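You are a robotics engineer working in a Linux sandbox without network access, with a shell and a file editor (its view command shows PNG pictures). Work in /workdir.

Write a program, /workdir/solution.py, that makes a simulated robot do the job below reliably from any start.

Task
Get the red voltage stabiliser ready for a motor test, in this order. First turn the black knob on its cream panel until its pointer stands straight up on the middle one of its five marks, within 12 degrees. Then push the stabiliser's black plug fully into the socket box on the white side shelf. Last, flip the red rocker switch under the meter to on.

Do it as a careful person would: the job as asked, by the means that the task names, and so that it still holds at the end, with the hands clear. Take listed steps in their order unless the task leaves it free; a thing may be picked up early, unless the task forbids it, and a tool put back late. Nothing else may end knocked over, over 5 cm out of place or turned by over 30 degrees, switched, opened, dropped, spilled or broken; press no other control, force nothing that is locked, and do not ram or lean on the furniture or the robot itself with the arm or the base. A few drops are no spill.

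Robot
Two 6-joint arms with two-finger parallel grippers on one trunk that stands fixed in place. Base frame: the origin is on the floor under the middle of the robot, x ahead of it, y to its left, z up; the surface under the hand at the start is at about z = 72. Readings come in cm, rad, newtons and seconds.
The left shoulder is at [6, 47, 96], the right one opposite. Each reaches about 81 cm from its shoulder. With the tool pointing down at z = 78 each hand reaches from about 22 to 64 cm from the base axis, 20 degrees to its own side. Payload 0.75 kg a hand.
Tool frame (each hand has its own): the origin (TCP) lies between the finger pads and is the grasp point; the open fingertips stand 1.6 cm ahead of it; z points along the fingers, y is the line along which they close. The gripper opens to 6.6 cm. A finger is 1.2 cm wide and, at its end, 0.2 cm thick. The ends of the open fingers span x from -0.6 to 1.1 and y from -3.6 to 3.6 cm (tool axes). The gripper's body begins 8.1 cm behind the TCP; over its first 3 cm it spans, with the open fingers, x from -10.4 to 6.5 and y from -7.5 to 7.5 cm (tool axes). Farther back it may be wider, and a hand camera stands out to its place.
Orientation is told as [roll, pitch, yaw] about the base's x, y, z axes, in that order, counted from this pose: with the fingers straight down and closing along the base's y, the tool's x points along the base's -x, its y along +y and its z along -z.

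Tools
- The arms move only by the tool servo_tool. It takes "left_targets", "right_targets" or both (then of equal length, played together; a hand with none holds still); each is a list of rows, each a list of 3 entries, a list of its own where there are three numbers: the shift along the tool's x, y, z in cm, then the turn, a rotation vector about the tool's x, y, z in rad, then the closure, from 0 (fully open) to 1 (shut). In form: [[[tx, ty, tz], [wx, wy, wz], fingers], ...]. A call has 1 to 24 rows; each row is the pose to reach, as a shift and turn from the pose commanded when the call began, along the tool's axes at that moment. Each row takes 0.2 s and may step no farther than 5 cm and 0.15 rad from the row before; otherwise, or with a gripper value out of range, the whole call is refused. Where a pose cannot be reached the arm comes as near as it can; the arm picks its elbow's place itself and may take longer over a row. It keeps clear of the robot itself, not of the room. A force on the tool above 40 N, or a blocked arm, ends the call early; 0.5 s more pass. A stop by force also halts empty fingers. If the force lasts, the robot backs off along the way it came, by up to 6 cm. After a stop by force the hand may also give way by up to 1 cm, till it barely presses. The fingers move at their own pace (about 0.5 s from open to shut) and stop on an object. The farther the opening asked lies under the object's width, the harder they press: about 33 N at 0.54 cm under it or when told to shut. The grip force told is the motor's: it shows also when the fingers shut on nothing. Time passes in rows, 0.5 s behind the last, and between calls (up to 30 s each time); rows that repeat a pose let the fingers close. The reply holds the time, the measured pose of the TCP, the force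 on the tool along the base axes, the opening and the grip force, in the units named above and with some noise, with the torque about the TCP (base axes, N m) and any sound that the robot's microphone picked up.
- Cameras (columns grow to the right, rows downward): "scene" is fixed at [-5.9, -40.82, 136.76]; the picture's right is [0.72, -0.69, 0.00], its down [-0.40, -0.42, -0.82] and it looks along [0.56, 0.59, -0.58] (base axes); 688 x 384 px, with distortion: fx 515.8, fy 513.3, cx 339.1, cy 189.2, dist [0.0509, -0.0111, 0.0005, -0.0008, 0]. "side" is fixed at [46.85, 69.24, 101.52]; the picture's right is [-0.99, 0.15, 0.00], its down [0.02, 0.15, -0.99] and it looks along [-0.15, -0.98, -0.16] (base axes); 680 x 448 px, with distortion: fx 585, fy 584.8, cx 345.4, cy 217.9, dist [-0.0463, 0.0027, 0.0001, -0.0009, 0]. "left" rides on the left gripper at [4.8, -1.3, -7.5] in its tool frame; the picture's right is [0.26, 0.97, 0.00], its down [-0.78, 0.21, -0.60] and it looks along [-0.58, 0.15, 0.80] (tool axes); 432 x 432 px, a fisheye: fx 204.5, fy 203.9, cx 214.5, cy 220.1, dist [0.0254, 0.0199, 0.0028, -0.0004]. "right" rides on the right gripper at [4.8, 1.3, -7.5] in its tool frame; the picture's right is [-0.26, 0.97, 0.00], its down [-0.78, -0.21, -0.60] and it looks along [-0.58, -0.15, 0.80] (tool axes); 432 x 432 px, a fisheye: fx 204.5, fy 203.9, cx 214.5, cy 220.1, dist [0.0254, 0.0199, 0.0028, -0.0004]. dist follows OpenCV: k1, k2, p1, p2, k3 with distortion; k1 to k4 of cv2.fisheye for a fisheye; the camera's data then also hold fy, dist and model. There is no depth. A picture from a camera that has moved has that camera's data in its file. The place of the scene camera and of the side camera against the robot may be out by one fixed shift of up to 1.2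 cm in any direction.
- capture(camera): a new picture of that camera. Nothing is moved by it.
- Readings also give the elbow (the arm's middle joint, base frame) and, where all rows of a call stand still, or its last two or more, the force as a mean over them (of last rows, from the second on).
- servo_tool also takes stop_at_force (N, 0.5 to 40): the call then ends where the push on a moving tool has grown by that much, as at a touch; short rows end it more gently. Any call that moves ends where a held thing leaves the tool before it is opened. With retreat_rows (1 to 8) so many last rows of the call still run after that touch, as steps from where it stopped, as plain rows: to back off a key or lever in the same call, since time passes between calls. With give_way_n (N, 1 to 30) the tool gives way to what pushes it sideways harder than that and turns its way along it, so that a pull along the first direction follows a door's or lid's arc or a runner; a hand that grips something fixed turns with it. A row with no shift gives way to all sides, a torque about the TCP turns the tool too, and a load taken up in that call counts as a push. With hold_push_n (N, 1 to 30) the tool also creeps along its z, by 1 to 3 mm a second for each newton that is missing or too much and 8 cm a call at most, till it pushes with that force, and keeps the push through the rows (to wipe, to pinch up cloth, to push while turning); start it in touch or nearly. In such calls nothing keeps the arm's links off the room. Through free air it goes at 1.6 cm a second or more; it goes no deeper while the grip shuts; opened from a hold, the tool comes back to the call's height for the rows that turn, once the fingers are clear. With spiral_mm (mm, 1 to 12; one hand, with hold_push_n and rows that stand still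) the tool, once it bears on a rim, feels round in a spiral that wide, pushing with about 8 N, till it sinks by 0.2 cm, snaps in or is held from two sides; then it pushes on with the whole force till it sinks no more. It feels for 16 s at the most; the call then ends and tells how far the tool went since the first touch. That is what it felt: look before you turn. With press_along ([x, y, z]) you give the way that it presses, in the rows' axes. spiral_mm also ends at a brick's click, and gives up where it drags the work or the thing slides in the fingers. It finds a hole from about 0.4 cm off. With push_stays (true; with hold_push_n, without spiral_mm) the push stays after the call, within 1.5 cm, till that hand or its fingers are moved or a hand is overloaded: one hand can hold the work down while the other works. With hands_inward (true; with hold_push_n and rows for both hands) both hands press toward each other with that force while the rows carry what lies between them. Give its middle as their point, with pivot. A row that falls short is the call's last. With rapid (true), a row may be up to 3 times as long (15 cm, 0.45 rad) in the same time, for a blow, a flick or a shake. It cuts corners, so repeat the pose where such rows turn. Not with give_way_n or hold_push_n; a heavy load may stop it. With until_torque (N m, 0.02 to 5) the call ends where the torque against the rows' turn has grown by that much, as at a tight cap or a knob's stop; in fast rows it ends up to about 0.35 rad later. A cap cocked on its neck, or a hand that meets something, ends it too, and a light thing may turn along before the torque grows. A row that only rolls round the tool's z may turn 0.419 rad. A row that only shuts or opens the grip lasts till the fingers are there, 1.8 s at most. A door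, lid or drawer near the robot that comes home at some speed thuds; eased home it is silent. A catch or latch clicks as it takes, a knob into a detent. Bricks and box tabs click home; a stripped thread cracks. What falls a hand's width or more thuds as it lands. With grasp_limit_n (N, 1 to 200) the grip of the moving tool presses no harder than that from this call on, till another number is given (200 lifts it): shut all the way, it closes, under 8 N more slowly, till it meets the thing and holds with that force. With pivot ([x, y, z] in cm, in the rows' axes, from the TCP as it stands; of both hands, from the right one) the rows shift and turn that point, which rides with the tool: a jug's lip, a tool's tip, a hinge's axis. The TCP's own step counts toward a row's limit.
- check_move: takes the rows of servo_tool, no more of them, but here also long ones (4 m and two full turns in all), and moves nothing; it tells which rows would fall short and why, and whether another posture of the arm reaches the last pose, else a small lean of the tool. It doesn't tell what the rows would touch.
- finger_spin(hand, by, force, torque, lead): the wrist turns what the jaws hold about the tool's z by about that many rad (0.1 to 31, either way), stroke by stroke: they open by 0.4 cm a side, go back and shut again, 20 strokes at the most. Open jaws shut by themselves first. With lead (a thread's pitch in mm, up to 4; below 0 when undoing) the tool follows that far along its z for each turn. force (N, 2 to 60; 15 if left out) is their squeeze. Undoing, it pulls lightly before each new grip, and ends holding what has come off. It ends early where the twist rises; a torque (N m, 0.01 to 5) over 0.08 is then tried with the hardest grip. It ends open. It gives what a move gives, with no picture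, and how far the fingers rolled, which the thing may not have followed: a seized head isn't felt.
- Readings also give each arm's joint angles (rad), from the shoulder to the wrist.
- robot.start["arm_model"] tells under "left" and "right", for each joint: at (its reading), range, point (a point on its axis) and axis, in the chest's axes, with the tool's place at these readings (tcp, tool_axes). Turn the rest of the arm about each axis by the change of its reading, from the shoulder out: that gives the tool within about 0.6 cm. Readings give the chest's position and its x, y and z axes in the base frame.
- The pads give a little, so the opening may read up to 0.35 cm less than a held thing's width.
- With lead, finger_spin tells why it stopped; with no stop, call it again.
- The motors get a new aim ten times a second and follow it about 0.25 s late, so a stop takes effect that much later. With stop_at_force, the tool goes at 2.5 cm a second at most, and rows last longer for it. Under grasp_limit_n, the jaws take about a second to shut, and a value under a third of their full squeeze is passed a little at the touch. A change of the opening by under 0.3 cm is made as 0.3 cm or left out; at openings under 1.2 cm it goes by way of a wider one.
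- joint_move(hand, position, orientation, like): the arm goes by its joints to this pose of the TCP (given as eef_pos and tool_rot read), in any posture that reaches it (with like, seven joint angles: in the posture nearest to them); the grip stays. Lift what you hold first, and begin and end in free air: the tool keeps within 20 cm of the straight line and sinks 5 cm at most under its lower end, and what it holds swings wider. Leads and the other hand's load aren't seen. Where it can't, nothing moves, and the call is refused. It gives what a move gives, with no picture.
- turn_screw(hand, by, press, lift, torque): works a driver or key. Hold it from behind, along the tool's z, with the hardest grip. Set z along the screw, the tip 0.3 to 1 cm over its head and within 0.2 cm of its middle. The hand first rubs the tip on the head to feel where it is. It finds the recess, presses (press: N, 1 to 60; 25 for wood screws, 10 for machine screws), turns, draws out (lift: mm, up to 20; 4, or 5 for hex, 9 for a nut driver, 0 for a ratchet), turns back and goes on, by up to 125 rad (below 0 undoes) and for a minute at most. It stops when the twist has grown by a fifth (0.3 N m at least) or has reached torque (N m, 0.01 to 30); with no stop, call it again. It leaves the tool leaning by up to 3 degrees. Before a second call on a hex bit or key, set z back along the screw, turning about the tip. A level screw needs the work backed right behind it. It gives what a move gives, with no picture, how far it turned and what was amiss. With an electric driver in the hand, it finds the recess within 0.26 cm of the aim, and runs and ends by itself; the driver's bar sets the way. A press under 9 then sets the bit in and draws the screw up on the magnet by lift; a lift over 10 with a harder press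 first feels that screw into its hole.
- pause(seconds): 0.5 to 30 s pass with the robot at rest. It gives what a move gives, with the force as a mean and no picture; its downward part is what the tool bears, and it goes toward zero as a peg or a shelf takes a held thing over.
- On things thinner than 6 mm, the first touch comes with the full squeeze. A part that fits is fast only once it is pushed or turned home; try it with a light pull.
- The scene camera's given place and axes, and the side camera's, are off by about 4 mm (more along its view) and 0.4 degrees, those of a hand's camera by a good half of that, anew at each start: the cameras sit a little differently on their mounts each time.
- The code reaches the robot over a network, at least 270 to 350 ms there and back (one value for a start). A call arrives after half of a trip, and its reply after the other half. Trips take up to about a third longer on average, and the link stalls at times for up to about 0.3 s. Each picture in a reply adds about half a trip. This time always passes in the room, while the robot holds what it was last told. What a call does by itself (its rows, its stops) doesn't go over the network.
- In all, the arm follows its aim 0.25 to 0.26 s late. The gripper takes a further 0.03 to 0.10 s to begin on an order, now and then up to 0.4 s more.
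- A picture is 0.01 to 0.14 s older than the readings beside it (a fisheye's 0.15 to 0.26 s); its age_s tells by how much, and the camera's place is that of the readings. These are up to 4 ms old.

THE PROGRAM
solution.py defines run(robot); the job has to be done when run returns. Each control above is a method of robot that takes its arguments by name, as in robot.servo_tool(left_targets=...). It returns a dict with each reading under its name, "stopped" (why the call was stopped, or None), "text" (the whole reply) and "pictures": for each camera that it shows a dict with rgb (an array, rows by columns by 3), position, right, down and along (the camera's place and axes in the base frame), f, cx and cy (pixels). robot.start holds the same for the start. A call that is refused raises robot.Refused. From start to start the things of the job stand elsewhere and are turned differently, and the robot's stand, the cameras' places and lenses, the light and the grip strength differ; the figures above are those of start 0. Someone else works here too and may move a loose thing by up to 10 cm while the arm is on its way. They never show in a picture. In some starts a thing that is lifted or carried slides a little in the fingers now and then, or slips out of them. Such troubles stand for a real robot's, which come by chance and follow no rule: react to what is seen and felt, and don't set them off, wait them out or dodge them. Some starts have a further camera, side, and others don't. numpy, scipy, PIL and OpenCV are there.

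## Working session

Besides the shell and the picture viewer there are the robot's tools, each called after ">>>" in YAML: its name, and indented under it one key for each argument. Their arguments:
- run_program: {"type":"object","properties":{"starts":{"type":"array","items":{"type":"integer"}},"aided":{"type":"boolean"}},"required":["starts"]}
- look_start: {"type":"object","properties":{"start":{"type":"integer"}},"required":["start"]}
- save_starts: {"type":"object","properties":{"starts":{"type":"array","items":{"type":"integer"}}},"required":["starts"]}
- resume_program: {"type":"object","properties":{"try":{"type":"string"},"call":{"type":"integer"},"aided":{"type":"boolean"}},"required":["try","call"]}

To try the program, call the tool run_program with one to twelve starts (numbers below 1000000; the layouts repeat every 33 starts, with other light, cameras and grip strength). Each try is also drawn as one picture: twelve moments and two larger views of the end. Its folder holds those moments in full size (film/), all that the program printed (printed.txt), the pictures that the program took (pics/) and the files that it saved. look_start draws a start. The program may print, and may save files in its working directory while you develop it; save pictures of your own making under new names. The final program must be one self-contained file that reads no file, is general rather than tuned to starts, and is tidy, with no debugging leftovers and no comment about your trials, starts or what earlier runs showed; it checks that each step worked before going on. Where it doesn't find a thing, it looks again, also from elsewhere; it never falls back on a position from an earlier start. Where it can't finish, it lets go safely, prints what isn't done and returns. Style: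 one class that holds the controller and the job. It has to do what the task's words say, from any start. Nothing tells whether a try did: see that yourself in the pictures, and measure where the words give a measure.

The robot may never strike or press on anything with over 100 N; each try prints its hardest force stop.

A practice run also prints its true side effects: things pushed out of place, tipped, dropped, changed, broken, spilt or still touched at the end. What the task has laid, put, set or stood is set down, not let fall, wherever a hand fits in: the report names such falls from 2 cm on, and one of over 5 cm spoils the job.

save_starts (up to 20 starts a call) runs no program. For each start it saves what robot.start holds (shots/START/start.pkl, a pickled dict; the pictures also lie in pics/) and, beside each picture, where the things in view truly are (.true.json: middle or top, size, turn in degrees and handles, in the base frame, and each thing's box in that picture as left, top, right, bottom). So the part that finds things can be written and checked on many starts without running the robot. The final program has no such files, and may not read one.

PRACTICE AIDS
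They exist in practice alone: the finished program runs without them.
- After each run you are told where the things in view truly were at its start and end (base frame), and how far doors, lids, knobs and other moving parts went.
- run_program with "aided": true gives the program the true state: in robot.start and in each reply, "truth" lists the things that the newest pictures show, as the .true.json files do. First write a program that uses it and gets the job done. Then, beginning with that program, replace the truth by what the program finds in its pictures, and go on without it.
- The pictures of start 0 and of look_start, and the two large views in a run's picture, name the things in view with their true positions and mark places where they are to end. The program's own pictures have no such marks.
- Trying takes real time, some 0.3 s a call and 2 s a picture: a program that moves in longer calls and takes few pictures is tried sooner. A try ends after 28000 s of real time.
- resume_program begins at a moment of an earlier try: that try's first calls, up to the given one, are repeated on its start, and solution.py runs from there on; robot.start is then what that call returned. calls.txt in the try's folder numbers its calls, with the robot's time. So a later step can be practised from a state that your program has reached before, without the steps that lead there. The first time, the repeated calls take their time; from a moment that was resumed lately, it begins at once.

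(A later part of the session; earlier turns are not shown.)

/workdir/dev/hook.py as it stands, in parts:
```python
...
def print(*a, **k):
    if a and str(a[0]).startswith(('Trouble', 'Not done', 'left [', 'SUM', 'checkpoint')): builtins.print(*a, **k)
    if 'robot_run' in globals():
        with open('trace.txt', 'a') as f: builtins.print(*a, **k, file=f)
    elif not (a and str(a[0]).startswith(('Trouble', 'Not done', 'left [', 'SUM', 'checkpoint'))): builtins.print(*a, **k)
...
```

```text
truly, at the end (base frame, cm): boost knob middle [40.5, -16.1, 79.6], turned to 80.0 degrees (shut 0.0, open 160.0); stabiliser plug middle [53.1, 10.6, 73.9], turned -135.0 degrees; socket middle [53.7, 9.9, 72.5], turned 45.0 degrees; stabiliser switch middle [48.4, -7.6, 75.8], turned to 12.0 degrees (shut -12.0, open 12.0); insulation film square middle [23.8, -39.1, 72.0], its own corners [[24.0, -40.8, 72.0], [25.5, -39.0, 72.0], [23.7, -37.5, 72.0], [22.2, -39.2, 72.0]], 100% lying open; insulation film square middle [21.7, -35.9, 72.0], its own corners [[23.1, -36.8, 72.0], [22.7, -34.5, 72.0], [20.3, -34.9, 72.0], [20.7, -37.2, 72.0]], 100% lying open; insulation film square middle [21.3, -41.7, 72.0], its own corners [[20.9, -43.3, 72.0], [22.9, -42.1, 72.0], [21.6, -40.0, 72.0], [19.7, -41.2, 72.0]], 100% lying open; insulation film square middle [19.2, -38.4, 72.0], its own corners [[20.2, -39.7, 72.0], [20.5, -37.4, 72.0], [18.1, -37.1, 72.0], [17.8, -39.4, 72.0]], 100% lying open; bearing cup middle [38.4, -34.5, 72.8], turned 45.0 degrees; insulation film square middle [18.7, -44.2, 72.0], its own corners [[17.9, -45.7, 72.0], [20.2, -45.1, 72.0], [19.5, -42.7, 72.0], [17.3, -43.3, 72.0]], 100% lying open; insulation film square middle [16.6, -40.9, 72.0], its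 own corners [[17.2, -42.5, 72.0], [18.2, -40.4, 72.0], [16.0, -39.4, 72.0], [15.0, -41.5, 72.0]], 100% lying open; ball bearing middle [14.1, -45.7, 72.5], turned 45.0 degrees; small motor rotor middle [41.4, -47.9, 74.0], turned 107.0 degrees; wooden tool handle middle [44.7, -32.6, 73.3], turned 146.0 degrees; purple slot pick middle [40.9, -26.6, 73.0], turned 140.0 degrees; voltage stabiliser middle [55.1, -22.8, 80.6], turned 50.0 degrees
truly, parts that move: boost knob turns from 0 (shut) to 160 (open) degrees: 0 at the start, 0 to 80.7 on the way, 80 at the end; stabiliser switch turns from -12 (shut) to 12 (open) degrees: -12 at the start, -12 to 12 on the way, 12 at the end; voltmeter needle turns from 0 (shut) to 90 (open) degrees: -0 at the start, -0 to 64.6 on the way, 64.6 at the end

start 120487: the program ran to its end; ended at 225 s after 92 calls; force stops 0; side effects: none; picture: runs/051_start120487/film.png
truly, at the start (base frame, cm): boost knob middle [44.1, -19.7, 79.6], turned to 0.0 degrees (shut 0.0, open 160.0); stabiliser plug middle [35.4, 5.8, 74.0], turned -10.0 degrees; socket middle [57.3, 6.4, 72.5], turned 45.0 degrees; stabiliser switch middle [51.9, -11.1, 75.6], turned to -12.0 degrees (shut -12.0, open 12.0); voltage stabiliser middle [58.6, -26.3, 80.6], turned 50.0 degrees; purple slot pick middle [44.4, -30.1, 73.0], turned 140.0 degrees; wooden tool handle middle [48.3, -36.2, 73.3], turned 146.0 degrees; bearing cup middle [42.0, -38.0, 72.8], turned 45.0 degrees; stabiliser cord middle [51.7, -0.6, 74.9]; insulation film square middle [25.2, -39.4, 72.0], its own corners [[26.6, -40.3, 72.0], [26.2, -38.0, 72.0], [23.9, -38.5, 72.0], [24.3, -40.7, 72.0]], 100% lying open; insulation film square middle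 [27.4, -42.6, 72.0], its own corners [[27.5, -44.3, 72.0], [29.0, -42.6, 72.0], [27.2, -41.0, 72.0], [25.7, -42.7, 72.0]], 100% lying open; insulation film square middle [22.7, -41.9, 72.0], its own corners [[23.7, -43.2, 72.0], [24.0, -40.9, 72.0], [21.6, -40.6, 72.0], [21.4, -42.9, 72.0]], 100% lying open; gas lighter middle [53.7, -46.2, 72.6], turned 7.0 degrees; insulation film square middle [24.8, -45.2, 72.0], its own corners [[24.5, -46.8, 72.0], [26.4, -45.6, 72.0], [25.2, -43.6, 72.0], [23.2, -44.8, 72.0]], 100% lying open; green wire offcut middle [50.0, -49.8, 72.1], turned 45.0 degrees; small motor rotor middle [44.9, -51.4, 74.0], turned 107.0 degrees
truly, at the end (base frame, cm): boost knob middle [44.1, -19.7, 79.6], turned to 80.0 degrees (shut 0.0, open 160.0); stabiliser plug middle [57.9, 5.6, 73.9], turned 41.0 degrees; socket middle [57.3, 6.4, 72.5], turned 45.0 degrees; stabiliser switch middle [51.9, -11.1, 75.8], turned to 12.0 degrees (shut -12.0, open 12.0); insulation film square middle [25.2, -39.4, 72.0], its own corners [[26.6, -40.3, 72.0], [26.2, -38.0, 72.0], [23.9, -38.5, 72.0], [24.3, -40.7, 72.0]], 100% lying open; insulation film square middle [27.4, -42.6, 72.0], its own corners [[27.5, -44.3, 72.0], [29.0, -42.6, 72.0], [27.2, -41.0, 72.0], [25.7, -42.7, 72.0]], 100% lying open; insulation film square middle [22.7, -41.9, 72.0], its own corners [[23.7, -43.2, 72.0], [24.0, -40.9, 72.0], [21.6, -40.6, 72.0], [21.4, -42.9, 72.0]], 100% lying open; insulation film square middle [24.8, -45.2, 72.0], its own corners [[24.5, -46.8, 72.0], [26.4, -45.6, 72.0], [25.2, -43.6, 72.0], [23.2, -44.8, 72.0]], 100% lying open; insulation film square middle [20.2, -44.5, 72.0], its own corners [[20.8, -46.0, 72.0], [21.7, -43.9, 72.0], [19.5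, -42.9, 72.0], [18.6, -45.0, 72.0]], 100% lying open; insulation film square middle [22.3, -47.7, 72.0], its own corners [[21.5, -49.2, 72.0], [23.7, -48.6, 72.0], [23.1, -46.3, 72.0], [20.9, -46.9, 72.0]], 100% lying open; ball bearing middle [17.7, -49.2, 72.5], turned 45.0 degrees; bearing cup middle [42.0, -38.0, 72.8], turned 45.0 degrees; ball bearing middle [15.6, -53.0, 72.5], turned 45.0 degrees; purple slot pick middle [44.4, -30.1, 73.0], turned 140.0 degrees; wooden tool handle middle [48.3, -36.2, 73.3], turned 146.0 degrees; small motor rotor middle [44.9, -51.4, 74.0], turned 107.0 degrees
truly, parts that move: boost knob turns from 0 (shut) to 160 (open) degrees: 0 at the start, 0 to 80.4 on the way, 80 at the end; stabiliser switch turns from -12 (shut) to 12 (open) degrees: -12 at the start, -12 to 12 on the way, 12 at the end; voltmeter needle turns from 0 (shut) to 90 (open) degrees: -0 at the start, -0 to 64.6 on the way, 64.6 at the end; small counter wheel turns from 0 (shut) to 360 (open) degrees: 0 at the start, 0 to 0 on the way, 0 at the end

start 774950: the program ran to its end; ended at 218 s after 91 calls; force stops 0; side effects: none; picture: runs/051_start774950/film.png
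truly, at the start (base frame, cm): boost knob middle [40.5, -16.1, 79.6], turned to 0.0 degrees (shut 0.0, open 160.0); stabiliser plug middle [35.8, 0.8, 74.0], turned 111.0 degrees; socket middle [53.7, 9.9, 72.5], turned 45.0 degrees; stabiliser switch middle [48.4, -7.6, 75.6], turned to -12.0 degrees (shut -12.0, open 12.0); voltage stabiliser middle [55.1, -22.8, 80.6], turned 50.0 degrees; purple slot pick middle [40.9, -26.6, 73.0], turned 140.0 degrees; bearing cup middle [38.4, -34.5, 72.8], turned 45.0 degrees; wooden tool handle middle [44.7, -32.6, 73.3], turned 146.0 degrees; stabiliser cord middle [55.0, 1.0, 72.3]; steel pin middle [41.5, -40.5, 72.1], turned 45.0 degrees; insulation film square middle [21.7, -35.9, 72.0], its own corners [[23.1, -36.8, 72.0], [22.7, -34.5, 72.0], [20.3, -34.9, 72.0], [20.7, -37.2, 72.0]], 100% lying open; insulation film square middle [23.8, -39.1, 72.0], its own corners [[24.0, -40.8, 72.0], [25.5, -39.0, 72.0], [23.7, -37.5, 72.0], [22.2, -39.2, 72.0]], 100% lying open; capacitor with a cream lead middle [52.2, -37.6, 73.5], turned 146.0 degrees; insulation film square middle [19.2, -38.4, 72.0], its own corners [[20.2, -39.7, 72.0], [20.5, -37.4, 72.0], [18.1, -37.1, 72.0], [17.8, -39.4, 72.0]], 100% lying open; insulation film square middle [21.3, -41.7, 72.0], its own corners [[20.9, -43.3, 72.0], [22.9, -42.1, 72.0], [21.6, -40.0, 72.0], [19.7, -41.2, 72.0]], 100% lying open; gas lighter middle [50.2, -42.7, 72.6], turned 7.0 degrees
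truly, at the end (base frame, cm): boost knob middle [40.5, -16.1, 79.6], turned to 80.0 degrees (shut 0.0, open 160.0); stabiliser plug middle [54.4, 9.2, 73.9], turned 45.0 degrees; socket middle [53.7, 9.9, 72.5], turned 45.0 degrees; stabiliser switch middle [48.4, -7.6, 75.8], turned to 12.0 degrees (shut -12.0, open 12.0); insulation film square middle [23.8, -39.1, 72.0], its own corners [[24.0, -40.8, 72.0], [25.5, -39.0, 72.0], [23.7, -37.5, 72.0], [22.2, -39.2, 72.0]], 100% lying open; insulation film square middle [21.7, -35.9, 72.0], its own corners [[23.1, -36.8, 72.0], [22.7, -34.5, 72.0], [20.3, -34.9, 72.0], [20.7, -37.2, 72.0]], 100% lying open; insulation film square middle [21.3, -41.7, 72.0], its own corners [[20.9, -43.3, 72.0], [22.9, -42.1, 72.0], [21.6, -40.0, 72.0], [19.7, -41.2, 72.0]], 100% lying open; insulation film square middle [19.2, -38.4, 72.0], its own corners [[20.2, -39.7, 72.0], [20.5, -37.4, 72.0], [18.1, -37.1, 72.0], [17.8, -39.4, 72.0]], 100% lying open; bearing cup middle [38.4, -34.5, 72.8], turned 45.0 degrees; insulation film square middle [18.7, -44.2, 72.0], its own corners [[17.9, -45.7, 72.0], [20.2, -45.1, 72.0], [19.5, -42.7, 72.0], [17.3, -43.3, 72.0]], 100% lying open; insulation film square middle [16.6, -40.9, 72.0], its own corners [[17.2, -42.5, 72.0], [18.2, -40.4, 72.0], [16.0, -39.4, 72.0], [15.0, -41.5, 72.0]], 100% lying open; ball bearing middle [14.1, -45.7, 72.5], turned 45.0 degrees; small motor rotor middle [41.4, -47.9, 74.0], turned 107.0 degrees; wooden tool handle middle [44.7, -32.6, 73.3], turned 146.0 degrees; purple slot pick middle [40.9, -26.6, 73.0], turned 140.0 degrees; ball bearing middle [12.0, -49.5, 72.5], turned 45.0 degrees
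truly, parts that move: boost knob turns from 0 (shut) to 160 (open) degrees: 0 at the start, 0 to 80.6 on the way, 80 at the end; stabiliser switch turns from -12 (shut) to 12 (open) degrees: -12 at the start, -12 to 12 on the way, 12 at the end; voltmeter needle turns from 0 (shut) to 90 (open) degrees: -0 at the start, -0 to 64.6 on the way, 64.6 at the end

start 349876: the program ran to its end; ended at 224 s after 92 calls; force stops 0; side effects: none; picture: runs/051_start349876/film.png
truly, at the start (base frame, cm): boost knob middle [40.5, -16.1, 79.6], turned to 0.0 degrees (shut 0.0, open 160.0); stabiliser plug middle [39.2, -5.1, 74.0], turned 17.0 degrees; socket middle [53.7, 9.9, 72.5], turned 45.0 degrees; stabiliser switch middle [48.4, -7.6, 75.6], turned to -12.0 degrees (shut -12.0, open 12.0); voltage stabiliser middle [55.1, -22.8, 80.6], turned 50.0 degrees; purple slot pick middle [40.9, -26.6, 73.0], turned 140.0 degrees; wooden tool handle middle [44.7, -32.6, 73.3], turned 146.0 degrees; bearing cup middle [38.4, -34.5, 72.8], turned 45.0 degrees; capacitor with a cream lead middle [52.2, -37.6, 73.5], turned 146.0 degrees; lighter button middle [46.4, -42.5, 72.6], slid to -0.0 (shut 0.0, open 0.4); gas lighter middle [50.2, -42.7, 72.6], turned 7.0 degrees; stabiliser cord middle [53.8, -6.2, 73.5]; small counter wheel middle [72.0, -39.6, 86.4], turned to 0.0 degrees (shut 0.0, open 360.0); spindle clamp disc middle [63.3, -54.5, 90.8], slid to 0.0 (shut 0.0, open 9.0); winder spindle middle [69.3, -48.5, 90.8], turned to -0.0 degrees (shut 0.0, open 360.0); green wire offcut middle [46.4, -46.2, 72.1], turned 45.0 degrees
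truly, at the end (base frame, cm): boost knob middle [40.5, -16.1, 79.6], turned to 80.0 degrees (shut 0.0, open 160.0); stabiliser plug middle [54.4, 9.2, 73.9], turned 44.0 degrees; socket middle [53.7, 9.9, 72.5], turned 45.0 degrees; stabiliser switch middle [48.4, -7.6, 75.8], turned to 12.0 degrees (shut -12.0, open 12.0); insulation film square middle [23.8, -39.1, 72.0], its own corners [[24.0, -40.8, 72.0], [25.5, -39.0, 72.0], [23.7, -37.5, 72.0], [22.2, -39.2, 72.0]], 100% lying open; insulation film square middle [21.7, -35.9, 72.0], its own corners [[23.1, -36.8, 72.0], [22.7, -34.5, 72.0], [20.3, -34.9, 72.0], [20.7, -37.2, 72.0]], 100% lying open; insulation film square middle [21.3, -41.7, 72.0], its own corners [[20.9, -43.3, 72.0], [22.9, -42.1, 72.0], [21.6, -40.0, 72.0], [19.7, -41.2, 72.0]], 100% lying open; insulation film square middle [19.2, -38.4, 72.0], its own corners [[20.2, -39.7, 72.0], [20.5, -37.4, 72.0], [18.1, -37.1, 72.0], [17.8, -39.4, 72.0]], 100% lying open; bearing cup middle [38.4, -34.5, 72.8], turned 45.0 degrees; insulation film square middle [18.7, -44.2, 72.0], its own corners [[17.9, -45.7, 72.0], [20.2, -45.1, 72.0], [19.5, -42.7, 72.0], [17.3, -43.3, 72.0]], 100% lying open; insulation film square middle [16.6, -40.9, 72.0], its own corners [[17.2, -42.5, 72.0], [18.2, -40.4, 72.0], [16.0, -39.4, 72.0], [15.0, -41.5, 72.0]], 100% lying open; ball bearing middle [14.1, -45.7, 72.5], turned 45.0 degrees; small motor rotor middle [41.4, -47.9, 74.0], turned 107.0 degrees; wooden tool handle middle [44.7, -32.6, 73.3], turned 146.0 degrees; purple slot pick middle [40.9, -26.6, 73.0], turned 140.0 degrees; lighter button middle [46.4, -42.5, 72.6], slid to -0.0 (shut 0.0, open 0.4)
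truly, parts that move: boost knob turns from 0 (shut) to 160 (open) degrees: 0 at the start, 0 to 81 on the way, 80 at the end; stabiliser switch turns from -12 (shut) to 12 (open) degrees: -12 at the start, -12 to 12 on the way, 12 at the end; lighter button slides from 0 (shut) to 4 (open) mm: -0 at the start, -0 to -0 on the way, -0 at the end; small counter wheel turns from 0 (shut) to 360 (open) degrees: 0 at the start, 0 to 0 on the way, 0 at the end; spindle clamp disc slides from 0 (shut) to 90 (open) mm: 0 at the start, 0 to 0 on the way, 0 at the end; winder spindle turns from 0 (shut) to 360 (open) degrees: -0 at the start, -0 to -0 on the way, -0 at the end; voltmeter needle turns from 0 (shut) to 90 (open) degrees: -0 at the start, -0 to 64.6 on the way, 64.6 at the end

start 902213: the program ran to its end; ended at 244 s after 99 calls; force stops 0; side effects: none; picture: runs/051_start902213/film.png
truly, at the start (base frame, cm): boost knob middle [40.5, -16.1, 79.6], turned to 0.0 degrees (shut 0.0, open 160.0); stabiliser plug middle [32.5, -5.9, 74.0], turned 178.0 degrees; socket middle [53.7, 9.9, 72.5], turned 45.0 degrees; stabiliser switch middle [48.4, -7.6, 75.6], turned to -12.0 degrees (shut -12.0, open 12.0); voltage stabiliser middle [55.1, -22.8, 80.6], turned 50.0 degrees; purple slot pick middle [40.9, -26.6, 73.0], turned 140.0 degrees; wooden tool handle middle [44.7, -32.6, 73.3], turned 146.0 degrees; bearing cup middle [38.4, -34.5, 72.8], turned 45.0 degrees; steel pin middle [41.5, -40.5, 72.1], turned 45.0 degrees; capacitor with a cream lead middle [52.2, -37.6, 73.5], turned 146.0 degrees; stabiliser cord middle [47.5, 6.3, 73.0]; gas lighter middle [50.2, -42.7, 72.6], turned 7.0 degrees; green wire offcut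 middle [46.4, -46.2, 72.1], turned 45.0 degrees; small motor rotor middle [41.4, -47.9, 74.0], turned 107.0 degrees; sandpaper piece middle [51.3, -44.7, 72.0], its own corners [[49.6, -45.4, 72.0], [53.2, -45.2, 72.0], [53.1, -44.0, 72.0], [49.5, -44.1, 72.0]], 100% lying open; insulation film square middle [23.8, -39.1, 72.0], its own corners [[24.0, -40.8, 72.0], [25.5, -39.0, 72.0], [23.7, -37.5, 72.0], [22.2, -39.2, 72.0]], 100% lying open
truly, at the end (base frame, cm): boost knob middle [40.5, -16.1, 79.6], turned to 80.0 degrees (shut 0.0, open 160.0); stabiliser plug middle [53.1, 10.6, 73.9], turned -134.0 degrees; socket middle [53.7, 9.9, 72.5], turned 45.0 degrees; stabiliser switch middle [48.4, -7.6, 75.8], turned to 12.0 degrees (shut -12.0, open 12.0); insulation film square middle [23.8, -39.1, 72.0], its own corners [[24.0, -40.8, 72.0], [25.5, -39.0, 72.0], [23.7, -37.5, 72.0], [22.2, -39.2, 72.0]], 100% lying open; insulation film square middle [21.7, -35.9, 72.0], its own corners [[23.1, -36.8, 72.0], [22.7, -34.5, 72.0], [20.3, -34.9, 72.0], [20.7, -37.2, 72.0]], 100% lying open; insulation film square middle [21.3, -41.7, 72.0], its own corners [[20.9, -43.3, 72.0], [22.9, -42.1, 72.0], [21.6, -40.0, 72.0], [19.7, -41.2, 72.0]], 100% lying open; insulation film square middle [19.2, -38.4, 72.0], its own corners [[20.2, -39.7, 72.0], [20.5, -37.4, 72.0], [18.1, -37.1, 72.0], [17.8, -39.4, 72.0]], 100% lying open; bearing cup middle [38.4, -34.5, 72.8], turned 45.0 degrees; insulation film square middle [18.7, -44.2, 72.0], its own corners [[17.9, -45.7, 72.0], [20.2, -45.1, 72.0], [19.5, -42.7, 72.0], [17.3, -43.3, 72.0]], 100% lying open; insulation film square middle [16.6, -40.9, 72.0], its own corners [[17.2, -42.5, 72.0], [18.2, -40.4, 72.0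], [16.0, -39.4, 72.0], [15.0, -41.5, 72.0]], 100% lying open; ball bearing middle [14.1, -45.7, 72.5], turned 45.0 degrees; small motor rotor middle [41.4, -47.9, 74.0], turned 107.0 degrees; wooden tool handle middle [44.7, -32.6, 73.3], turned 146.0 degrees; purple slot pick middle [40.9, -26.6, 73.0], turned 140.0 degrees; voltage stabiliser middle [55.1, -22.8, 80.6], turned 50.0 degrees
truly, parts that move: boost knob turns from 0 (shut) to 160 (open) degrees: 0 at the start, 0 to 80.9 on the way, 80 at the end; stabiliser switch turns from -12 (shut) to 12 (open) degrees: -12 at the start, -12 to 12 on the way, 12 at the end; voltmeter needle turns from 0 (shut) to 90 (open) degrees: -0 at the start, -0 to 64.6 on the way, 64.6 at the end

start 517788: the program ran to its end; ended at 228 s after 94 calls; force stops 0; side effects: none; picture: runs/051_start517788/film.png
truly, at the start (base frame, cm): boost knob middle [40.5, -16.1, 79.6], turned to 0.0 degrees (shut 0.0, open 160.0); stabiliser plug middle [31.7, -10.2, 73.9], turned 14.0 degrees; socket middle [53.7, 9.9, 72.5], turned 45.0 degrees; stabiliser switch middle [48.4, -7.6, 75.6], turned to -12.0 degrees (shut -12.0, open 12.0); voltage stabiliser middle [55.1, -22.8, 80.6], turned 50.0 degrees; purple slot pick middle [40.9, -26.6, 73.0], turned 140.0 degrees; wooden tool handle middle [44.7, -32.6, 73.3], turned 146.0 degrees; bearing cup middle [38.4, -34.5, 72.8], turned 45.0 degrees; lighter button middle [46.4, -42.5, 72.6], slid to -0.0 (shut 0.0, open 0.4); capacitor with a cream lead middle [52.2, -37.6, 73.5], turned 146.0 degrees; gas lighter middle [50.2, -42.7, 72.6], turned 7.0 degrees; green wire offcut middle [46.4, -46.2, 72.1], turned 45.0 degrees; sandpaper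 piece middle [51.3, -44.7, 72.0], its own corners [[49.6, -45.4, 72.0], [53.2, -45.2, 72.0], [53.1, -44.0, 72.0], [49.5, -44.1, 72.0]], 100% lying open; small motor rotor middle [41.4, -47.9, 74.0], turned 107.0 degrees; stabiliser cord middle [48.9, -7.9, 75.0]; insulation film square middle [23.8, -39.1, 72.0], its own corners [[24.0, -40.8, 72.0], [25.5, -39.0, 72.0], [23.7, -37.5, 72.0], [22.2, -39.2, 72.0]], 100% lying open
truly, at the end (base frame, cm): boost knob middle [40.5, -16.1, 79.6], turned to 80.0 degrees (shut 0.0, open 160.0); stabiliser plug middle [54.4, 9.2, 73.9], turned 45.0 degrees; socket middle [53.7, 9.9, 72.5], turned 45.0 degrees; stabiliser switch middle [48.4, -7.6, 75.8], turned to 12.0 degrees (shut -12.0, open 12.0); insulation film square middle [23.8, -39.1, 72.0], its own corners [[24.0, -40.8, 72.0], [25.5, -39.0, 72.0], [23.7, -37.5, 72.0], [22.2, -39.2, 72.0]], 100% lying open; insulation film square middle [21.7, -35.9, 72.0], its own corners [[23.1, -36.8, 72.0], [22.7, -34.5, 72.0], [20.3, -34.9, 72.0], [20.7, -37.2, 72.0]], 100% lying open; insulation film square middle [21.3, -41.7, 72.0], its own corners [[20.9, -43.3, 72.0], [22.9, -42.1, 72.0], [21.6, -40.0, 72.0], [19.7, -41.2, 72.0]], 100% lying open; insulation film square middle [19.2, -38.4, 72.0], its own corners [[20.2, -39.7, 72.0], [20.5, -37.4, 72.0], [18.1, -37.1, 72.0], [17.8, -39.4, 72.0]], 100% lying open; bearing cup middle [38.4, -34.5, 72.8], turned 45.0 degrees; insulation film square middle [18.7, -44.2, 72.0], its own corners [[17.9, -45.7, 72.0], [20.2, -45.1, 72.0], [19.5, -42.7, 72.0], [17.3, -43.3, 72.0]], 100% lying open; insulation film square middle [16.6, -40.9, 72.0], its own corners [[17.2, -42.5, 72.0], [18.2, -40.4, 72.0], [16.0, -39.4,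 72.0], [15.0, -41.5, 72.0]], 100% lying open; ball bearing middle [14.1, -45.7, 72.5], turned 45.0 degrees; purple slot pick middle [40.9, -26.6, 73.0], turned 140.0 degrees; wooden tool handle middle [44.7, -32.6, 73.3], turned 146.0 degrees; small motor rotor middle [41.4, -47.9, 74.0], turned 107.0 degrees; voltage stabiliser middle [55.1, -22.8, 80.6], turned 50.0 degrees
truly, parts that move: boost knob turns from 0 (shut) to 160 (open) degrees: 0 at the start, 0 to 80.7 on the way, 80 at the end; stabiliser switch turns from -12 (shut) to 12 (open) degrees: -12 at the start, -12 to 12 on the way, 12 at the end; lighter button slides from 0 (shut) to 4 (open) mm: -0 at the start, -0 to -0 on the way, -0 at the end; voltmeter needle turns from 0 (shut) to 90 (open) degrees: -0 at the start, -0 to 64.6 on the way, 64.6 at the end; small counter wheel turns from 0 (shut) to 360 (open) degrees: 0 at the start, 0 to 0 on the way, 0 at the end
```

View /workdir/runs/051_start120487/film.png

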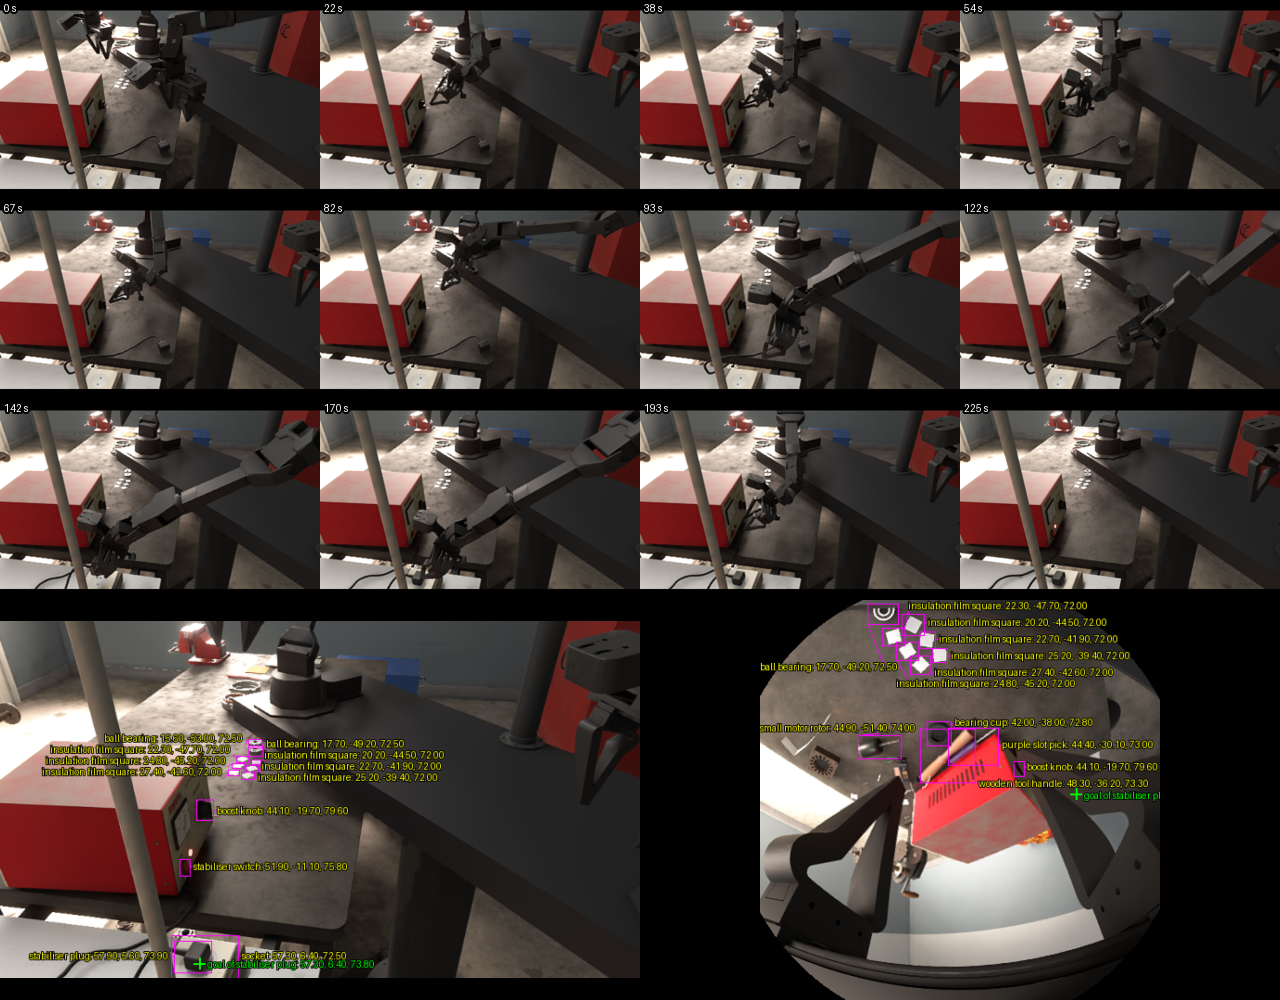

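```bash
cd /workdir && cp solution.py dev/final_051.py && wc -c runs/051_*/printed.txt | head -13; python - <<'E'
s=[70721, 815204, 233417, 991060, 405339, 58012, 666101, 120487, 774950, 349876, 902213, 517788]
d=sorted({x%33 for x in s}); print(d); rest=[k for k in range(33) if k not in d]; print(rest)
import random; random.seed(5)
print([33*random.randrange(100,30000)+k for k in rest])
E
for d in runs/051_*; do ls $d/pics | grep -c side; done | tr '\n' ' '
```

```text
0 runs/051_start120487/printed.txt
0 runs/051_start233417/printed.txt
0 runs/051_start349876/printed.txt
0 runs/051_start405339/printed.txt
0 runs/051_start517788/printed.txt
0 runs/051_start58012/printed.txt
0 runs/051_start666101/printed.txt
0 runs/051_start70721/printed.txt
0 runs/051_start774950/printed.txt
0 runs/051_start815204/printed.txt
0 runs/051_start902213/printed.txt
0 runs/051_start991060/printed.txt
0 total
[0, 2, 4, 5, 8, 10, 11, 18, 26, 29, 31]
[1, 3, 6, 7, 9, 12, 13, 14, 15, 16, 17, 19, 20, 21, 22, 23, 24, 25, 27, 28, 30, 32]
[676864, 279513, 805404, 390991, 863157, 749904, 913255, 803366, 708360, 576460, 34667, 912007, 506801, 842379, 272602, 705068, 59391, 977485, 172914, 125725, 405336, 510542]
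4 4 4 4 4 4 4 4 4 4 4 4 
```

>>> run_program:
  starts: [676864,279513,805404,390991,863157,749904,913255,803366,708360,576460,34667,912007]

```text
start 676864: the program ran to its end; ended at 225 s after 95 calls; force stops 0; side effects: none; picture: runs/052_start676864/film.png
truly, at the start (base frame, cm): boost knob middle [40.5, -16.1, 79.6], turned to 0.0 degrees (shut 0.0, open 160.0); stabiliser plug middle [40.8, -5.9, 74.0], turned -155.0 degrees; socket middle [53.7, 9.9, 72.5], turned 45.0 degrees; stabiliser switch middle [48.4, -7.6, 75.6], turned to -12.0 degrees (shut -12.0, open 12.0); voltage stabiliser middle [55.1, -22.8, 80.6], turned 50.0 degrees; purple slot pick middle [40.9, -26.6, 73.0], turned 140.0 degrees; wooden tool handle middle [44.7, -32.6, 73.3], turned 146.0 degrees; bearing cup middle [38.4, -34.5, 72.8], turned 45.0 degrees; stabiliser cord middle [54.0, 0.1, 71.3]; insulation film square middle [21.7, -35.9, 72.0], its own corners [[23.1, -36.8, 72.0], [22.7, -34.5, 72.0], [20.3, -34.9, 72.0], [20.7, -37.2, 72.0]], 100% lying open; insulation film square middle [23.8, -39.1, 72.0], its own corners [[24.0, -40.8, 72.0], [25.5, -39.0, 72.0], [23.7, -37.5, 72.0], [22.2, -39.2, 72.0]], 100% lying open; capacitor with a cream lead middle [52.2, -37.6, 73.5], turned 146.0 degrees; insulation film square middle [19.2, -38.4, 72.0], its own corners [[20.2, -39.7, 72.0], [20.5, -37.4, 72.0], [18.1, -37.1, 72.0], [17.8, -39.4, 72.0]], 100% lying open; gas lighter middle [50.2, -42.7, 72.6], turned 7.0 degrees; insulation film square middle [21.3, -41.7, 72.0], its own corners [[20.9, -43.3, 72.0], [22.9, -42.1, 72.0], [21.6, -40.0, 72.0], [19.7, -41.2, 72.0]], 100% lying open; small motor rotor middle [41.4, -47.9, 74.0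], turned 107.0 degrees
truly, at the end (base frame, cm): boost knob middle [40.5, -16.1, 79.6], turned to 80.0 degrees (shut 0.0, open 160.0); stabiliser plug middle [53.1, 10.6, 73.9], turned -135.0 degrees; socket middle [53.7, 9.9, 72.5], turned 45.0 degrees; stabiliser switch middle [48.4, -7.6, 75.8], turned to 12.0 degrees (shut -12.0, open 12.0); insulation film square middle [23.8, -39.1, 72.0], its own corners [[24.0, -40.8, 72.0], [25.5, -39.0, 72.0], [23.7, -37.5, 72.0], [22.2, -39.2, 72.0]], 100% lying open; insulation film square middle [21.7, -35.9, 72.0], its own corners [[23.1, -36.8, 72.0], [22.7, -34.5, 72.0], [20.3, -34.9, 72.0], [20.7, -37.2, 72.0]], 100% lying open; insulation film square middle [21.3, -41.7, 72.0], its own corners [[20.9, -43.3, 72.0], [22.9, -42.1, 72.0], [21.6, -40.0, 72.0], [19.7, -41.2, 72.0]], 100% lying open; insulation film square middle [19.2, -38.4, 72.0], its own corners [[20.2, -39.7, 72.0], [20.5, -37.4, 72.0], [18.1, -37.1, 72.0], [17.8, -39.4, 72.0]], 100% lying open; bearing cup middle [38.4, -34.5, 72.8], turned 45.0 degrees; insulation film square middle [18.7, -44.2, 72.0], its own corners [[17.9, -45.7, 72.0], [20.2, -45.1, 72.0], [19.5, -42.7, 72.0], [17.3, -43.3, 72.0]], 100% lying open; insulation film square middle [16.6, -40.9, 72.0], its own corners [[17.2, -42.5, 72.0], [18.2, -40.4, 72.0], [16.0, -39.4, 72.0], [15.0, -41.5, 72.0]], 100% lying open; ball bearing middle [14.1, -45.7, 72.5], turned 45.0 degrees; small motor rotor middle [41.4, -47.9, 74.0], turned 107.0 degrees; wooden tool handle middle [44.7, -32.6, 73.3], turned 146.0 degrees; purple slot pick middle [40.9, -26.6, 73.0], turned 140.0 degrees; gas lighter middle [50.2, -42.7, 72.6], turned 7.0 degrees
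truly, parts that move: boost knob turns from 0 (shut) to 160 (open) degrees: 0 at the start, 0 to 80 on the way, 80 at the end; stabiliser switch turns from -12 (shut) to 12 (open) degrees: -12 at the start, -12 to 12 on the way, 12 at the end; voltmeter needle turns from 0 (shut) to 90 (open) degrees: -0 at the start, -0 to 64.6 on the way, 64.6 at the end

start 279513: the program ran to its end; ended at 327 s after 121 calls; force stops 0; side effects: none; picture: runs/052_start279513/film.png
truly, at the start (base frame, cm): boost knob middle [47.6, -16.1, 79.6], turned to 0.0 degrees (shut 0.0, open 160.0); stabiliser plug middle [39.3, -1.9, 74.0], turned 123.0 degrees; socket middle [60.8, 9.9, 72.5], turned 45.0 degrees; stabiliser switch middle [55.4, -7.6, 75.6], turned to -12.0 degrees (shut -12.0, open 12.0); purple slot pick middle [48.0, -26.6, 73.0], turned 140.0 degrees; voltage stabiliser middle [62.2, -22.8, 80.6], turned 50.0 degrees; insulation film square middle [28.8, -35.9, 72.0], its own corners [[30.2, -36.8, 72.0], [29.8, -34.5, 72.0], [27.4, -34.9, 72.0], [27.8, -37.2, 72.0]], 100% lying open; bearing cup middle [45.5, -34.5, 72.8], turned 45.0 degrees; wooden tool handle middle [51.8, -32.6, 73.3], turned 146.0 degrees; insulation film square middle [30.9, -39.1, 72.0], its own corners [[31.0, -40.8, 72.0], [32.6, -39.0, 72.0], [30.7, -37.5, 72.0], [29.2, -39.2, 72.0]], 100% lying open; insulation film square middle [26.2, -38.4, 72.0], its own corners [[27.3, -39.7, 72.0], [27.6, -37.4, 72.0], [25.2, -37.1, 72.0], [24.9, -39.4, 72.0]], 100% lying open; stabiliser cord middle [59.9, 0.6, 72.3]; insulation film square middle [28.3, -41.7, 72.0], its own corners [[28.0, -43.3, 72.0], [30.0, -42.1, 72.0], [28.7, -40.0, 72.0], [26.7,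 -41.2, 72.0]], 100% lying open; insulation film square middle [23.7, -40.9, 72.0], its own corners [[24.3, -42.5, 72.0], [25.2, -40.4, 72.0], [23.1, -39.4, 72.0], [22.1, -41.5, 72.0]], 100% lying open; insulation film square middle [25.8, -44.2, 72.0], its own corners [[25.0, -45.7, 72.0], [27.2, -45.1, 72.0], [26.6, -42.7, 72.0], [24.4, -43.3, 72.0]], 100% lying open
truly, at the end (base frame, cm): boost knob middle [47.6, -16.1, 79.6], turned to 80.0 degrees (shut 0.0, open 160.0); stabiliser plug middle [61.5, 9.2, 73.9], turned 46.0 degrees; socket middle [60.8, 9.9, 72.5], turned 45.0 degrees; stabiliser switch middle [55.4, -7.6, 75.8], turned to 12.0 degrees (shut -12.0, open 12.0); insulation film square middle [26.2, -38.4, 72.0], its own corners [[27.3, -39.7, 72.0], [27.6, -37.4, 72.0], [25.2, -37.1, 72.0], [24.9, -39.4, 72.0]], 100% lying open; insulation film square middle [28.8, -35.9, 72.0], its own corners [[30.2, -36.8, 72.0], [29.8, -34.5, 72.0], [27.4, -34.9, 72.0], [27.8, -37.2, 72.0]], 100% lying open; insulation film square middle [28.3, -41.7, 72.0], its own corners [[28.0, -43.3, 72.0], [30.0, -42.1, 72.0], [28.7, -40.0, 72.0], [26.7, -41.2, 72.0]], 100% lying open; insulation film square middle [30.9, -39.1, 72.0], its own corners [[31.0, -40.8, 72.0], [32.6, -39.0, 72.0], [30.7, -37.5, 72.0], [29.2, -39.2, 72.0]], 100% lying open; insulation film square middle [23.7, -40.9, 72.0], its own corners [[24.3, -42.5, 72.0], [25.2, -40.4, 72.0], [23.1, -39.4, 72.0], [22.1, -41.5, 72.0]], 100% lying open; insulation film square middle [25.8, -44.2, 72.0], its own corners [[25.0, -45.7, 72.0], [27.2, -45.1, 72.0], [26.6, -42.7, 72.0], [24.4, -43.3, 72.0]], 100% lying open; ball bearing middle [21.2, -45.7, 72.5], turned 45.0 degrees; ball bearing middle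 [19.1, -49.5, 72.5], turned 45.0 degrees; bearing cup middle [45.5, -34.5, 72.8], turned 45.0 degrees; fibre slot wedge middle [17.7, -55.2, 72.1], turned 35.0 degrees; small motor rotor middle [48.4, -47.9, 74.0], turned 107.0 degrees; purple slot pick middle [48.0, -26.6, 73.0], turned 140.0 degrees
truly, parts that move: boost knob turns from 0 (shut) to 160 (open) degrees: 0 at the start, 0 to 81 on the way, 80 at the end; stabiliser switch turns from -12 (shut) to 12 (open) degrees: -12 at the start, -12 to 12 on the way, 12 at the end; lighter button slides from 0 (shut) to 4 (open) mm: -0 at the start, -0 to -0 on the way, -0 at the end; voltmeter needle turns from 0 (shut) to 90 (open) degrees: -0 at the start, -0 to 64.6 on the way, 64.6 at the end; small counter wheel turns from 0 (shut) to 360 (open) degrees: 0 at the start, 0 to 0 on the way, 0 at the end

start 805404: the program ran to its end; ended at 226 s after 95 calls; force stops 0; side effects: none; picture: runs/052_start805404/film.png
truly, at the start (base frame, cm): boost knob middle [44.1, -12.6, 79.6], turned to 0.0 degrees (shut 0.0, open 160.0); stabiliser plug middle [40.5, -4.7, 74.0], turned 175.0 degrees; socket middle [57.3, 13.4, 72.5], turned 45.0 degrees; stabiliser switch middle [51.9, -4.0, 75.6], turned to -12.0 degrees (shut -12.0, open 12.0); voltage stabiliser middle [58.6, -19.3, 80.6], turned 50.0 degrees; purple slot pick middle [44.4, -23.1, 73.0], turned 140.0 degrees; bearing cup middle [41.9, -30.9, 72.8], turned 45.0 degrees; wooden tool handle middle [48.3, -29.1, 73.3], turned 146.0 degrees; insulation film square middle [25.2, -32.3, 72.0], its own corners [[26.6, -33.2, 72.0], [26.2, -31.0, 72.0], [23.9, -31.4, 72.0], [24.3, -33.7, 72.0]], 100% lying open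; insulation film square middle [27.4, -35.6, 72.0], its own corners [[27.5, -37.2, 72.0], [29.0, -35.5, 72.0], [27.2, -33.9, 72.0], [25.7, -35.7, 72.0]], 100% lying open; insulation film square middle [22.7, -34.9, 72.0], its own corners [[23.7, -36.2, 72.0], [24.0, -33.9, 72.0], [21.6, -33.6, 72.0], [21.4, -35.9, 72.0]], 100% lying open; insulation film square middle [24.8, -38.1, 72.0], its own corners [[24.5, -39.7, 72.0], [26.4, -38.5, 72.0], [25.2, -36.5, 72.0], [23.2, -37.7, 72.0]], 100% lying open; capacitor with a cream lead middle [55.7, -34.0, 73.5], turned 146.0 degrees; stabiliser cord middle [53.0, 9.0, 72.8]; insulation film square middle [20.1, -37.4, 72.0], its own corners [[20.8, -38.9, 72.0], [21.7, -36.8, 72.0], [19.5, -35.9, 72.0], [18.6, -38.0, 72.0]], 100% lying open; small motor rotor middle [44.9, -44.3, 74.0], turned 107.0 degrees
truly, at the end (base frame, cm): boost knob middle [44.1, -12.6, 79.6], turned to 80.0 degrees (shut 0.0, open 160.0); stabiliser plug middle [56.6, 14.1, 73.9], turned -134.0 degrees; socket middle [57.3, 13.4, 72.5], turned 45.0 degrees; stabiliser switch middle [51.9, -4.0, 75.8], turned to 12.0 degrees (shut -12.0, open 12.0); insulation film square middle [24.8, -38.1, 72.0], its own corners [[24.5, -39.7, 72.0], [26.4, -38.5, 72.0], [25.2, -36.5, 72.0], [23.2, -37.7, 72.0]], 100% lying open; insulation film square middle [27.4, -35.6, 72.0], its own corners [[27.5, -37.2, 72.0], [29.0, -35.5, 72.0], [27.2, -33.9, 72.0], [25.7, -35.7, 72.0]], 100% lying open; insulation film square middle [22.7, -34.9, 72.0], its own corners [[23.7, -36.2, 72.0], [24.0, -33.9, 72.0], [21.6, -33.6, 72.0], [21.4, -35.9, 72.0]], 100% lying open; insulation film square middle [22.3, -40.7, 72.0], its own corners [[21.5, -42.1, 72.0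], [23.7, -41.5, 72.0], [23.1, -39.2, 72.0], [20.8, -39.8, 72.0]], 100% lying open; insulation film square middle [25.2, -32.3, 72.0], its own corners [[26.6, -33.2, 72.0], [26.2, -31.0, 72.0], [23.9, -31.4, 72.0], [24.3, -33.7, 72.0]], 100% lying open; insulation film square middle [20.1, -37.4, 72.0], its own corners [[20.8, -38.9, 72.0], [21.7, -36.8, 72.0], [19.5, -35.9, 72.0], [18.6, -38.0, 72.0]], 100% lying open; ball bearing middle [17.7, -42.1, 72.5], turned 45.0 degrees; ball bearing middle [15.5, -46.0, 72.5], turned 45.0 degrees; bearing cup middle [41.9, -30.9, 72.8], turned 45.0 degrees; small motor rotor middle [44.9, -44.3, 74.0], turned 107.0 degrees; wooden tool handle middle [48.3, -29.1, 73.3], turned 146.0 degrees; purple slot pick middle [44.4, -23.1, 73.0], turned 140.0 degrees
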